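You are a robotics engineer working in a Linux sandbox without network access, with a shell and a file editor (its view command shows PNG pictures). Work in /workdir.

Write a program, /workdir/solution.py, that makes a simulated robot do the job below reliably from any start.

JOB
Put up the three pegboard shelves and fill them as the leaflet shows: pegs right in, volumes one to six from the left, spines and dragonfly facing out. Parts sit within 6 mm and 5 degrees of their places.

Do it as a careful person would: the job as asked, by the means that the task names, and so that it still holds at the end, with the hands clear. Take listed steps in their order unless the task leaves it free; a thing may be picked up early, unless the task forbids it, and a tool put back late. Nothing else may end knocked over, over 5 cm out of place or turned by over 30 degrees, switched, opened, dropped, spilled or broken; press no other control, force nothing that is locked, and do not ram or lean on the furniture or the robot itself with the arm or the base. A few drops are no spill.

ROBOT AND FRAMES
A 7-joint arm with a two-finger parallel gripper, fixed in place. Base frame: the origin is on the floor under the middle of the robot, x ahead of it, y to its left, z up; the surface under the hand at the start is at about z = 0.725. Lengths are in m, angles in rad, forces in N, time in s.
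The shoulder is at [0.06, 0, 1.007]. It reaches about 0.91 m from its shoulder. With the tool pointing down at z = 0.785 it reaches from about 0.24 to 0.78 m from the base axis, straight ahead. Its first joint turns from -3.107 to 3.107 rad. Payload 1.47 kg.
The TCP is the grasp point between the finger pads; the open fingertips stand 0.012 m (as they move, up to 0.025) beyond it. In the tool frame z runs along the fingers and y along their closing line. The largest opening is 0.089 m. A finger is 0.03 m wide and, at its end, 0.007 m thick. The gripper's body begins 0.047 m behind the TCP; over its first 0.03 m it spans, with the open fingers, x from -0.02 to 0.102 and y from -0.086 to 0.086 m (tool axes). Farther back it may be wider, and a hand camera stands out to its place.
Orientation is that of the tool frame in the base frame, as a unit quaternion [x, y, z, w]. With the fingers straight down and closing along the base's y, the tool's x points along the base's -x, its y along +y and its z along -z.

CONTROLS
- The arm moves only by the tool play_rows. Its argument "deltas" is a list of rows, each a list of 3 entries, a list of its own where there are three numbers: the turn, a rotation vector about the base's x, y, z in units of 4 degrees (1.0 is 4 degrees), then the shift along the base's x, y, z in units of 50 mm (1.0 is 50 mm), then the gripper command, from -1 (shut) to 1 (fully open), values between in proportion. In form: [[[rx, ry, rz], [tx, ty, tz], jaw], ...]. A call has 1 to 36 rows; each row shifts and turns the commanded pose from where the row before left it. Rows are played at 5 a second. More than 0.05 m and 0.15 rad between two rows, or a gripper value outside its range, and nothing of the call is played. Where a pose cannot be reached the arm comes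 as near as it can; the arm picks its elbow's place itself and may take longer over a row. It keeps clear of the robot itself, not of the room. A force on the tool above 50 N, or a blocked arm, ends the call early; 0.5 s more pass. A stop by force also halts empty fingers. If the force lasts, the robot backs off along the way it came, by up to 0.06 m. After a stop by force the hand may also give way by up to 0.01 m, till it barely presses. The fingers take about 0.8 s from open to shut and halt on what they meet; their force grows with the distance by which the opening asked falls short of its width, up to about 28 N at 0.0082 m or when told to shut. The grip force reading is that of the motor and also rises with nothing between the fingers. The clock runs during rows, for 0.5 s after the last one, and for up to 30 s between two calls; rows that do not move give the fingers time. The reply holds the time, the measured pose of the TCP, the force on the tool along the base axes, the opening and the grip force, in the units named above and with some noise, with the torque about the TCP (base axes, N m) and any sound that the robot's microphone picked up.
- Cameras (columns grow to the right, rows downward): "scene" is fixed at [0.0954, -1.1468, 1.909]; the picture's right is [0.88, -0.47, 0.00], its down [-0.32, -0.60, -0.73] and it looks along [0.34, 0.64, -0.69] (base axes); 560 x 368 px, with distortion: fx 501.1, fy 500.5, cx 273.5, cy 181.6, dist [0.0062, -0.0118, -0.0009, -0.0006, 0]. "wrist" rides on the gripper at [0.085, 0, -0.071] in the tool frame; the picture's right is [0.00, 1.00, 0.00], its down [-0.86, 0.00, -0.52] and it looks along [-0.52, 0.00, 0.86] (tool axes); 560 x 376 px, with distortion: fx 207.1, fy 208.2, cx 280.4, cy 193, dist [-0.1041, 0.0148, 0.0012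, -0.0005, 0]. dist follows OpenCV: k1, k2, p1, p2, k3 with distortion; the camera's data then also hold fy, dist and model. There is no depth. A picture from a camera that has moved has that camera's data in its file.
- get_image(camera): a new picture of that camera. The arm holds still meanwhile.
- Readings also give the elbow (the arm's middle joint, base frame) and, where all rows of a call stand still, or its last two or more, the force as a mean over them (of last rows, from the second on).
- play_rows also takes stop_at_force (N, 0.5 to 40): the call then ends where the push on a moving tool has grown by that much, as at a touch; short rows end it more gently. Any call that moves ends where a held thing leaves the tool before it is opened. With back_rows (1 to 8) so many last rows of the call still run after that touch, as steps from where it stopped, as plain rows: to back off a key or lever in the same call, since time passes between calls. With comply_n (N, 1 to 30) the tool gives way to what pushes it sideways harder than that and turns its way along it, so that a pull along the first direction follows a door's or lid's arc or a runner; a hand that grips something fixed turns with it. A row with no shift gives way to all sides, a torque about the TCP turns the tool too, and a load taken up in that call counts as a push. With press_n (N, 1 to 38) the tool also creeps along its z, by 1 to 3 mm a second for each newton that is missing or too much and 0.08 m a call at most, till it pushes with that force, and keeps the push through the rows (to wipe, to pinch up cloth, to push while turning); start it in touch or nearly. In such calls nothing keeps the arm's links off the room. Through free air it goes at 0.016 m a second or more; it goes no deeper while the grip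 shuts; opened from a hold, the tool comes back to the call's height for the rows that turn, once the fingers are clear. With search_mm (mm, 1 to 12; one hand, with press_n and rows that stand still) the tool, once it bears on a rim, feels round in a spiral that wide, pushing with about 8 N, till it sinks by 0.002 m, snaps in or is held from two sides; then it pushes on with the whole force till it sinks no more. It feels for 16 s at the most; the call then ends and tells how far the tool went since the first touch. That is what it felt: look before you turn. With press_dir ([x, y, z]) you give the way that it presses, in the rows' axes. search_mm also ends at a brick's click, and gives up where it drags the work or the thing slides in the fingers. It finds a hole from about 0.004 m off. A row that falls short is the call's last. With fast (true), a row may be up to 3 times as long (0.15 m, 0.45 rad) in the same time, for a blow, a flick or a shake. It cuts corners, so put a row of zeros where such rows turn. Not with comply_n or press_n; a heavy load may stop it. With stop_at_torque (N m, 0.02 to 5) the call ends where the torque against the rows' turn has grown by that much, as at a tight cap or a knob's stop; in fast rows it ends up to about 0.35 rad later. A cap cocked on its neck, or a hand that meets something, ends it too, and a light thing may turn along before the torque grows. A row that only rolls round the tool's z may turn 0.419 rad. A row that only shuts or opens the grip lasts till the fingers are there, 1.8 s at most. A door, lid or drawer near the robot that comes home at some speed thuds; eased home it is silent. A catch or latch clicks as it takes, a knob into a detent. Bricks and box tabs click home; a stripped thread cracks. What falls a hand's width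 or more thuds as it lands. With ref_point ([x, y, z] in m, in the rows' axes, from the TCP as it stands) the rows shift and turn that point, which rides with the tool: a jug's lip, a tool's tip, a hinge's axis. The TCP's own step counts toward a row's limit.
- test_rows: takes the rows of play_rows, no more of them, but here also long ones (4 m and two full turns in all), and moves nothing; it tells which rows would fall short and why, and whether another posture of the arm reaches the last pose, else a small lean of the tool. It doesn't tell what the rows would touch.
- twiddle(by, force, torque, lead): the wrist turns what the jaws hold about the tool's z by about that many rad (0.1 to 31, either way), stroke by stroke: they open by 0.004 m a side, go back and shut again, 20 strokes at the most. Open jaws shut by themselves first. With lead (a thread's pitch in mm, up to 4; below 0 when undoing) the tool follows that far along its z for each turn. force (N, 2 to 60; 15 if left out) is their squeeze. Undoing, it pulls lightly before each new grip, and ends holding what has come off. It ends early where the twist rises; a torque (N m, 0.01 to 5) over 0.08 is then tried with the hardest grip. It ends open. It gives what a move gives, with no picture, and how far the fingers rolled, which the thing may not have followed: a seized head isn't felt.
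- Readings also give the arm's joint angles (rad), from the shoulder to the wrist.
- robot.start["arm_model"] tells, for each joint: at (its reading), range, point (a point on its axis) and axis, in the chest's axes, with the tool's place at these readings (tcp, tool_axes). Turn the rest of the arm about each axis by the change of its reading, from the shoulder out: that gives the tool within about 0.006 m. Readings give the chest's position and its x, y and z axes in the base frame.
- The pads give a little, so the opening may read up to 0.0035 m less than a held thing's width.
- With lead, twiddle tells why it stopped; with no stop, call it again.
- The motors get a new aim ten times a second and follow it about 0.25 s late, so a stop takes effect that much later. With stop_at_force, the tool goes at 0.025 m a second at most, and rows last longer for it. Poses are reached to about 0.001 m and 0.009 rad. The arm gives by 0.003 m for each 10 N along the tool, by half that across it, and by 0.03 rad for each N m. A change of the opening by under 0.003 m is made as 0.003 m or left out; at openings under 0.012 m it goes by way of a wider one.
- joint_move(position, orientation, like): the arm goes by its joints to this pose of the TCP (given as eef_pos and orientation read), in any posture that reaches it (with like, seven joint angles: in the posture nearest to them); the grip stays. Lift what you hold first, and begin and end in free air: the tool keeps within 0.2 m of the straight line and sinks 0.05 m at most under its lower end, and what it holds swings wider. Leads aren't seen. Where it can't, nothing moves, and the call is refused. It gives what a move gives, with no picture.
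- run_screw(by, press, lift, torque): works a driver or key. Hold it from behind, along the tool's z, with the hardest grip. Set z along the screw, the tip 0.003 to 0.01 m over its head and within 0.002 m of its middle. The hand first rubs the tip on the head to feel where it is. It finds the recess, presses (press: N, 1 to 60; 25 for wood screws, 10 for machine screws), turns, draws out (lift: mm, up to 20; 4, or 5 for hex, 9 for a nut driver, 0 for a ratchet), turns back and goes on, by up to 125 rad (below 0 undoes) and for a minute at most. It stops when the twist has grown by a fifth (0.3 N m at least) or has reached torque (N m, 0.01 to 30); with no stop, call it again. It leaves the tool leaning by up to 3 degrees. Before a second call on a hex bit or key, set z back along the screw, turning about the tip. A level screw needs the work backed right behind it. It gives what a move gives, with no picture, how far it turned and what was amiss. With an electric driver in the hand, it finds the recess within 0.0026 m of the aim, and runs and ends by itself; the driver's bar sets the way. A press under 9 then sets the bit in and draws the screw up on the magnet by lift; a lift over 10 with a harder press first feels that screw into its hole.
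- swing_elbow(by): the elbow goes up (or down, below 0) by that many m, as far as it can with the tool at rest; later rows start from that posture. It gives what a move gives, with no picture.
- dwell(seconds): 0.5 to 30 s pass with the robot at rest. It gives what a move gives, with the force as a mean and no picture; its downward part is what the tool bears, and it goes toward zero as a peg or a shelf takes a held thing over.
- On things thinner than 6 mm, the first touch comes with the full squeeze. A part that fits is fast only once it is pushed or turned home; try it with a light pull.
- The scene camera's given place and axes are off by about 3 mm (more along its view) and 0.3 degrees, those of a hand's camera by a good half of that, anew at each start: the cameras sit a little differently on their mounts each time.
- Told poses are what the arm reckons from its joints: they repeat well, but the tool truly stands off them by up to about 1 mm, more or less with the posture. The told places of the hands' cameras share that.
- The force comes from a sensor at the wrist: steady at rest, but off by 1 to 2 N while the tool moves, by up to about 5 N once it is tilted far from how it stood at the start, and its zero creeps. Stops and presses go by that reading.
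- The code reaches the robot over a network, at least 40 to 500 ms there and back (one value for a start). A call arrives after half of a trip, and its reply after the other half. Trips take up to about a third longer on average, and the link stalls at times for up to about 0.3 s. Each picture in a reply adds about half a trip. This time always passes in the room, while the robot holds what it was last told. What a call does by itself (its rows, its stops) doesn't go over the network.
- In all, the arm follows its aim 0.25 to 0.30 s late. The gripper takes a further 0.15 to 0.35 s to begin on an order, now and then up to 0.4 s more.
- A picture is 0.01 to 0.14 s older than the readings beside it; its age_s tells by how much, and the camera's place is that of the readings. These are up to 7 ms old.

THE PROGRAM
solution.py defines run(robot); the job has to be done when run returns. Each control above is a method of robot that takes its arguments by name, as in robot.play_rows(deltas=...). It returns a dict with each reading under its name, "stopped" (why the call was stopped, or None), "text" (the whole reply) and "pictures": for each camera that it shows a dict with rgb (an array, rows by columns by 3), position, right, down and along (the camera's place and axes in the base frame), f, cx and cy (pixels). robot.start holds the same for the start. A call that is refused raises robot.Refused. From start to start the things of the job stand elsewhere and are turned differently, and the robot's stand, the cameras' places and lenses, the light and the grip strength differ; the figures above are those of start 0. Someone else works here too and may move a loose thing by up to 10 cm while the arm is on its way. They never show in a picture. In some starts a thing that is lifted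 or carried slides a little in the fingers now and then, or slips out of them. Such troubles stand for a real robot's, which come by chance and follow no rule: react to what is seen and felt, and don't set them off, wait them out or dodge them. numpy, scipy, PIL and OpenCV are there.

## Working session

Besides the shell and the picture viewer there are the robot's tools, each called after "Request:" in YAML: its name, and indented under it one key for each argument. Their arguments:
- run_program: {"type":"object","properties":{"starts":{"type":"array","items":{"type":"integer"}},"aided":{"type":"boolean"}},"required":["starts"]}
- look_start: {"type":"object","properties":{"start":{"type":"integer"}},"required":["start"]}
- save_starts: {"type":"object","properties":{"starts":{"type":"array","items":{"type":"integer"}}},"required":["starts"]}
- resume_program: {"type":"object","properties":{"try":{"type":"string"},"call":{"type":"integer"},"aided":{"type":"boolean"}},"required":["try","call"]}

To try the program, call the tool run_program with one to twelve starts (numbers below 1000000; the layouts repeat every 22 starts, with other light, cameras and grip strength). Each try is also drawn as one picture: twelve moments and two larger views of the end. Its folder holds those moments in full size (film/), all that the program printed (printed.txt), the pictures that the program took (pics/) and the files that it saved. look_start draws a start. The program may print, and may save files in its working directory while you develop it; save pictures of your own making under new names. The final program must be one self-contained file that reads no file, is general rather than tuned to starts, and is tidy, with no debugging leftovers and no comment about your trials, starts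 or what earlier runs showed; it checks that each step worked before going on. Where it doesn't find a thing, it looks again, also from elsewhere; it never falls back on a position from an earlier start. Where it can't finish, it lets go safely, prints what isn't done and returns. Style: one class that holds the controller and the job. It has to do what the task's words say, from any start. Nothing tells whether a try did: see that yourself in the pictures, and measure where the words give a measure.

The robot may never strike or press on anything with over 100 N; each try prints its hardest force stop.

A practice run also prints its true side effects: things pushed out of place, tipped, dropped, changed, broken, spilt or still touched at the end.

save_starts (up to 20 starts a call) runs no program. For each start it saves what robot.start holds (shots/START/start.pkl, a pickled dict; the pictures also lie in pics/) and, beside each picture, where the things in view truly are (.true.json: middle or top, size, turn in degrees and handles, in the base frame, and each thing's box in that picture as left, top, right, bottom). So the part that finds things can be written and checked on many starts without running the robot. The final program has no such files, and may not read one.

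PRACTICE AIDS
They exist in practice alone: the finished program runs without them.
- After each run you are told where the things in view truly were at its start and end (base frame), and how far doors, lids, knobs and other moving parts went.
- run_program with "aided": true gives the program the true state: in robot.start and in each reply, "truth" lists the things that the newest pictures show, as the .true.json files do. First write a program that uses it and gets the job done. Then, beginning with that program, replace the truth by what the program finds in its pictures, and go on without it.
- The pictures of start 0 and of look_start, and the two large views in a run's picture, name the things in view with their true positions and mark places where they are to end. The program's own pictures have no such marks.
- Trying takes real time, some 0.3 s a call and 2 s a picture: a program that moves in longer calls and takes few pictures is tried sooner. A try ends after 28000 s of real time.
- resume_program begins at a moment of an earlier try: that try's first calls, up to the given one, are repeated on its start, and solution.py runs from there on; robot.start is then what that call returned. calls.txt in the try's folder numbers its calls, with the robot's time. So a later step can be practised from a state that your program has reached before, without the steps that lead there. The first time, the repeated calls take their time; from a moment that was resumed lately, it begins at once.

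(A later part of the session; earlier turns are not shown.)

```bash
cd /workdir && cat src/y_dev.py src/z_tail.py build.py dev.py t_plan.py plan_all.sh t_dbg.py lg.sh mont.py
```

```text
    def log(self, *words):  #D
        with open('log.txt', 'a') as file:  #D
            r = self.reply  #D
            if words[0] in ('play', 'swing'):  #D
                print('   ', r['time_s'], *words, r['eef_pos'], r['joint angles'], 'F', r['wrist_force'], 'w', r['gripper_width'], r['gripper_force'], r['stopped'] or '', file=file)  #D
            else:  #D
                print(r['time_s'], *words, file=file)  #D
#D
    def checkpoint(self, label):  #D
        import pickle  #D
        state = {k: v for k, v in self.__dict__.items() if k not in ('robot', 'masks', 'reply', 'last_view', 'truth')}  #D
        with open('states.pkl', 'ab') as file:  #D
            pickle.dump((self.reply['time_s'], label, state), file)  #D
        self.log('CHECKPOINT', label)  #D
#D
    def truly(self, T, thing):  #D
        word = {'book': 'volume', 'short board': 'short', 'long board': 'long', 'plant': 'succul'}.get(thing.kind, thing.kind)  #D
        things = [t for t in getattr(self, 'truth', None) or [] if word in t['name']]  #D
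        if not things:  #D
            return ''  #D
        t = min(things, key=lambda t: np.linalg.norm(np.array(t['centre']) - T[:3, 3]))  #D
        return 'truth %s %s yaw %s tilt %s' % (t['name'][:5], ((np.array(t['centre']) - T[:3, 3]) * 1000).round(1), round((t['yaw'] - heading(T) / DEG + 45) % 90 - 45), t.get('tilt'))  #D
#D
    def audit(self):  #D
        known = [(t, self.T @ t.grip if t is self.held else t.T) for t in self.things if t.T is not None]  #D
        seen = self.__dict__.setdefault('audited', set())  #D
        for t in self.truth or []:  #D
            word = {'book': 'volume', 'short board': 'short', 'long board': 'long', 'plant': 'succul'}  #D
            same = [(k, T) for k, T in known if word.get(k.kind, k.kind) in t['name']] or known  #D
            if same:  #D
                k, T = min(same, key=lambda e: np.linalg.norm(np.array(t['centre']) - e[1][:3, 3]))  #D
                off = ((np.array(t['centre']) - T[:3, 3]) * 1000).round()  #D
                key = (t['name'], tuple(np.round(t['centre'], 2)))  #D
                if np.linalg.norm(off) > (3.5 if k is self.held else 6) and key not in seen:  #D
                    seen.add(key)  #D
                    self.log('AUDIT', t['name'], t['centre'], t['yaw'], t.get('tilt'), 'nearest', k.name, off, 'HELD' * (k is self.held))  #D


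def run(robot):
    np.set_printoptions(suppress=True, linewidth=200)  #D
    ShelfJob(robot).work()
import dev,sys,re
s=dev.source()
if len(sys.argv)>1 and sys.argv[1]=='final':
    s=''.join(l for l in s.splitlines(True) if not l.rstrip().endswith('#D'))
    s=re.sub(r'\n{4,}','\n\n\n',s)
elif len(sys.argv)>1: s+=open(sys.argv[1]).read()
compile(s,'solution.py','exec'); open('/workdir/solution.py','w').write(s); print(len(s.splitlines()),'lines')
import glob,json,numpy as np,cv2,importlib.util,sys,os,pickle,warnings
from types import SimpleNamespace as Record
import viz
DY={}
for d,l in {0:(0,1,14,19,21),.05:(2,4,7,9,13),-.05:(5,6,8,10,11,12,15,16,18),-.1:(3,17,20)}.items():
    for s in l: DY[s]=d
def source():
    parts=sorted(glob.glob('/workdir/src/[a-z]_*.py'))
    return ''.join(open(p).read()+('\n\n' if p.endswith('a_head.py') else '' if 'z_' in p or p==parts[-2] else '\n') for p in parts)
def load():
    open('/workdir/tmp/core.py','w').write(source())
    spec=importlib.util.spec_from_file_location('core','/workdir/tmp/core.py'); m=importlib.util.module_from_spec(spec); spec.loader.exec_module(m); return m
C=load()
CAM=np.eye(4); a=np.radians(31.2); CAM[:3,:3]=np.array([[0,1,0],[-np.cos(a),0,-np.sin(a)],[-np.sin(a),0,np.cos(a)]]).T; CAM[:3,3]=[0.0845,0,-0.0706]
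def job(start=0):
    st=pickle.load(open(f'/workdir/shots/{start%22}/start.pkl','rb'))
    j=C.ShelfJob(Record(start=st)); j.log=lambda *a:None
    return j
def view(j,f,width=0.0889):
    p=viz.load(f); told=np.eye(4); told[:3]=np.array([p[k] for k in ('right','down','along','position')]).T
    j.T=told@C.inverse(CAM); j.width=width
    v=j.view_from(p); v.rgb=p['rgb']; v.file=f
    return v
def draw(j,v,items,k=2,screens=()):
    im=cv2.resize(v.rgb,None,fx=k,fy=k,interpolation=cv2.INTER_CUBIC)
    for edges,T,col in items:
        pk=j.edge_peaks(edges,T,v,screens,0.003)
        if pk:
            for u in (j.project(v,pk.points)+0.5)*k-0.5: cv2.circle(im,(int(round(u[0])),int(round(u[1]))),1 if k>2 else 0,col,-1)
    return im
def truth(s):
    return json.load(open(f'/workdir/shots/{s%22}/pics/000_scene.true.json'))['things']
from dev import *
import time,traceback
from scipy.spatial.transform import Rotation
np.set_printoptions(suppress=True,linewidth=200)
L=pickle.load(open('tmp/layouts.pkl','rb'))
class Mock:
    class Refused(Exception): pass
    def __init__(s,start): s.start=start; s.t=0; s.calls=0
    def bind(s,j): s.j=j; s.q=j.q.copy(); s.T=j.T.copy(); s.w=0.0889; s.want=s.keep=None
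    def reply(s):
        s.calls+=1
        return {'time_s':round(s.t,1),'eef_pos':s.T[:3,3].round(4).tolist(),'orientation':Rotation.from_matrix(s.T[:3,:3]).as_quat().tolist(),'joint angles':s.q.round(3).tolist(),'wrist_force':[0,0,0],'gripper_width':s.w,'gripper_force':0,'stopped':None,'text':''}
    def play_rows(s,deltas,**o):
        for r,t,jaw in deltas:
            s.T=C.twisted(s.T,np.r_[np.array(t)*.05,np.array(r)*4*C.DEG])
            q,ok=s.j.solve(s.T,s.q[None],6); s.q=q[0]
            if not ok[0]: print('   !! row fell short',s.T[:3,3].round(3))
            s.w=.0889*(jaw+1)/2
            if jaw>-1: s.keep=None
            if jaw==-1 and (s.want or s.keep): s.w=s.want or s.keep
            s.t+=.2
        s.t+=.7
        return s.reply()
    def joint_move(s,position,like,orientation):
        s.q=np.array(like); s.T=s.j.tool_of(s.q)[0]; s.t+=3
        return s.reply()
class J(C.ShelfJob):
    verbose=False
    def look(s): return None
    def truly(s,*a): return ''
    def checkpoint(s,l): pass
    def confirm(s,*a): return True
    def refit(s,thing,views,*a,**k): return Record(T=thing.T,score=1)
    def learn_grip(s): s.held_edges=None; s.robot.want=None; s.robot.keep=s.width
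    def look_from(s,*a):
        s.look=lambda:True
        return super().look_from(*a)
    def feel(s,goal,force,step):
        s.move(goal); return force!=8 and force!=7
    def lower(s,at): s.move(at); return True
    def lay_board(s,at): s.move(at); return True
    def seat_peg(s,at): s.move(at); return True
    def swing(s,q):
        if s.held: print('!!jointmove',s.held.name)
        return super().swing(q)
    def pick_up(s,thing,plan):
        s.robot.want=plan.pick.hold.width; super().pick_up(thing,plan)
    def log(s,*w):
        if w[0] in('plan','TROUBLE','free long board') or s.verbose and w[0] not in('play',): print(round(s.robot.t),round(time.process_time()-s.t0),*w)
    def survey(s):
        l=s.layout; s.board=B=l['board']
        B[2,3]=.725; s.things=[s.new_thing(*x) for x in C.LEAFLET]
        for t in s.things: t.T=l['things'][t.name]; t.movable=t.kind not in('peg','long board','short board')
        s.fixed=np.concatenate([s.fixed,C.posed(B,C.FURNITURE)]+[C.posed(t.T,C.HOLDERS[t.kind]) for t in s.things if not t.movable])
        for t in s.things:
            if t.kind=='short board' and t.T[1,2]>0: t.T=t.T@C.turn(C.EX*np.pi)
        s.things=[t for t in s.things if t.T is not None]
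def make(n):
    r=Mock(pickle.load(open(f'shots/{n}/start.pkl','rb'))); j=J(r); r.bind(j); j.layout=L[n]; j.t0=time.process_time(); return j
if __name__=='__main__':
  for n in sys.argv[1:]:
    J.verbose=n.endswith('v'); n=int(n.rstrip('v'))
    j=make(n); print('== layout',n)
    try: j.work(); print('OK' if all(t.placed for t in j.things) else 'FAILED',round(j.robot.t),j.robot.calls)
    except RuntimeError as e: print('FAILED',e,[f.name for f in traceback.extract_tb(e.__traceback__)])
#!/bin/bash
A=""; B=""; k=0; for n in "$@"; do if (( k++ % 2 )); then B="$B $n"; else A="$A $n"; fi; done
export OMP_NUM_THREADS=1 OPENBLAS_NUM_THREADS=1
timeout 570 python t_plan.py $A > tmp/a.txt 2>&1 &  timeout 570 python t_plan.py $B > tmp/b.txt 2>&1; wait
cat tmp/a.txt tmp/b.txt | awk '/== layout/{printf "\n%s: ",$3} / aside .*set\(\)/{printf "%s%s ",substr($4,1,2),substr($5,1,3)} / plan /{t=$2} /^OK|^FAILED|!!|Error/{printf "| cpu %s %s",t,$0}' | sed 's/set//g' | cut -c1-250
from t_plan import *
def upto(n,name):
    j=make(n); j.survey()
    for t in j.things:
        if t.name==name: return j,t
        t.T=t.goal; t.placed=True; t.movable=False
def culprits(j,t,path,width):
    w=j.world(t); hand=C.hand_boxes(width); hand[:,3,:3]+=C.HAND_MARGINS[:,None]
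    names=[f'fixed{k}' for k in range(len(j.fixed))]+[x.name for x in j.things if x.T is not None and x is not t]
    out=[]
    for h in range(len(hand)):
        g=C.box_gaps(C.posed(j.swept(path),hand[h:h+1]),w.boxes)
        out+=[(h,names[k],round(g[k]*1000,1)) for k in np.nonzero(g<0)[0]]
    return out
def places(j,t):
    for hold in C.grasps(t.kind,True):
        for tg in j.final_targets(t):
            p=Record(**vars(tg),hold=hold); j.check_place(t,p,j.world(t))
            if hasattr(p,'path'): print((hold.T[:3,3]*1000).round(),hold.T[:3,2].round(2),tg.cost,p.blockers,round(p.cost,1),culprits(j,t,p.path,j.release_width(t,hold))[:4])
if __name__=='__main__':
    j,t=upto(int(sys.argv[1]),sys.argv[2]); places(j,t)
#!/bin/bash
# lg.sh RUN t0 t1
awk -v a=$2 -v b=$3 '$1+0>=a && $1+0<=b' runs/$1/log.txt | sed -E 's/\[(-?[0-9.]+, ){6}-?[0-9.]+\]//; s/like \[[^]]*\]//; s/stop_at_force/f/; s/  +/ /g; s/, / /g' | cut -c1-${4:-170}
"""python mont.py RUN cols t1 t2 ... [crop=x0,x1,y0,y1] [k=scale]: wrist pictures nearest to the given times"""
import sys,glob,viz,cv2,numpy as np
run='runs/'+sys.argv[1]; c=int(sys.argv[2])
fs=sorted(glob.glob(run+'/pics/*.png')); fs=[f for f in fs if '/000_' not in f]
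ts=np.array([float(l.split()[1]) for l in open(run+'/calls.txt') if 'get_image' in l])[-len(fs):]
o=dict(a.split('=') for a in sys.argv[3:] if '=' in a); ims=[]
for t in [float(a) for a in sys.argv[3:] if '=' not in a]:
    f=fs[np.abs(ts-t).argmin()]; im=cv2.imread(f)[:,:,::-1].copy(); im=cv2.resize(im,(560,376))
    if 'crop' in o: x0,x1,y0,y1=map(int,o['crop'].split(',')); im=im[y0:y1,x0:x1]
    k=float(o.get('k',1)); im=cv2.resize(im,None,fx=k,fy=k,interpolation=cv2.INTER_CUBIC if k>1 else cv2.INTER_AREA)
    cv2.putText(im,f.split('/')[-1][:3]+' %d'%t,(5,15),0,0.5,(255,0,0),1); ims.append(im)
viz.save('tmp/m.png',viz.grid(ims,c))
```

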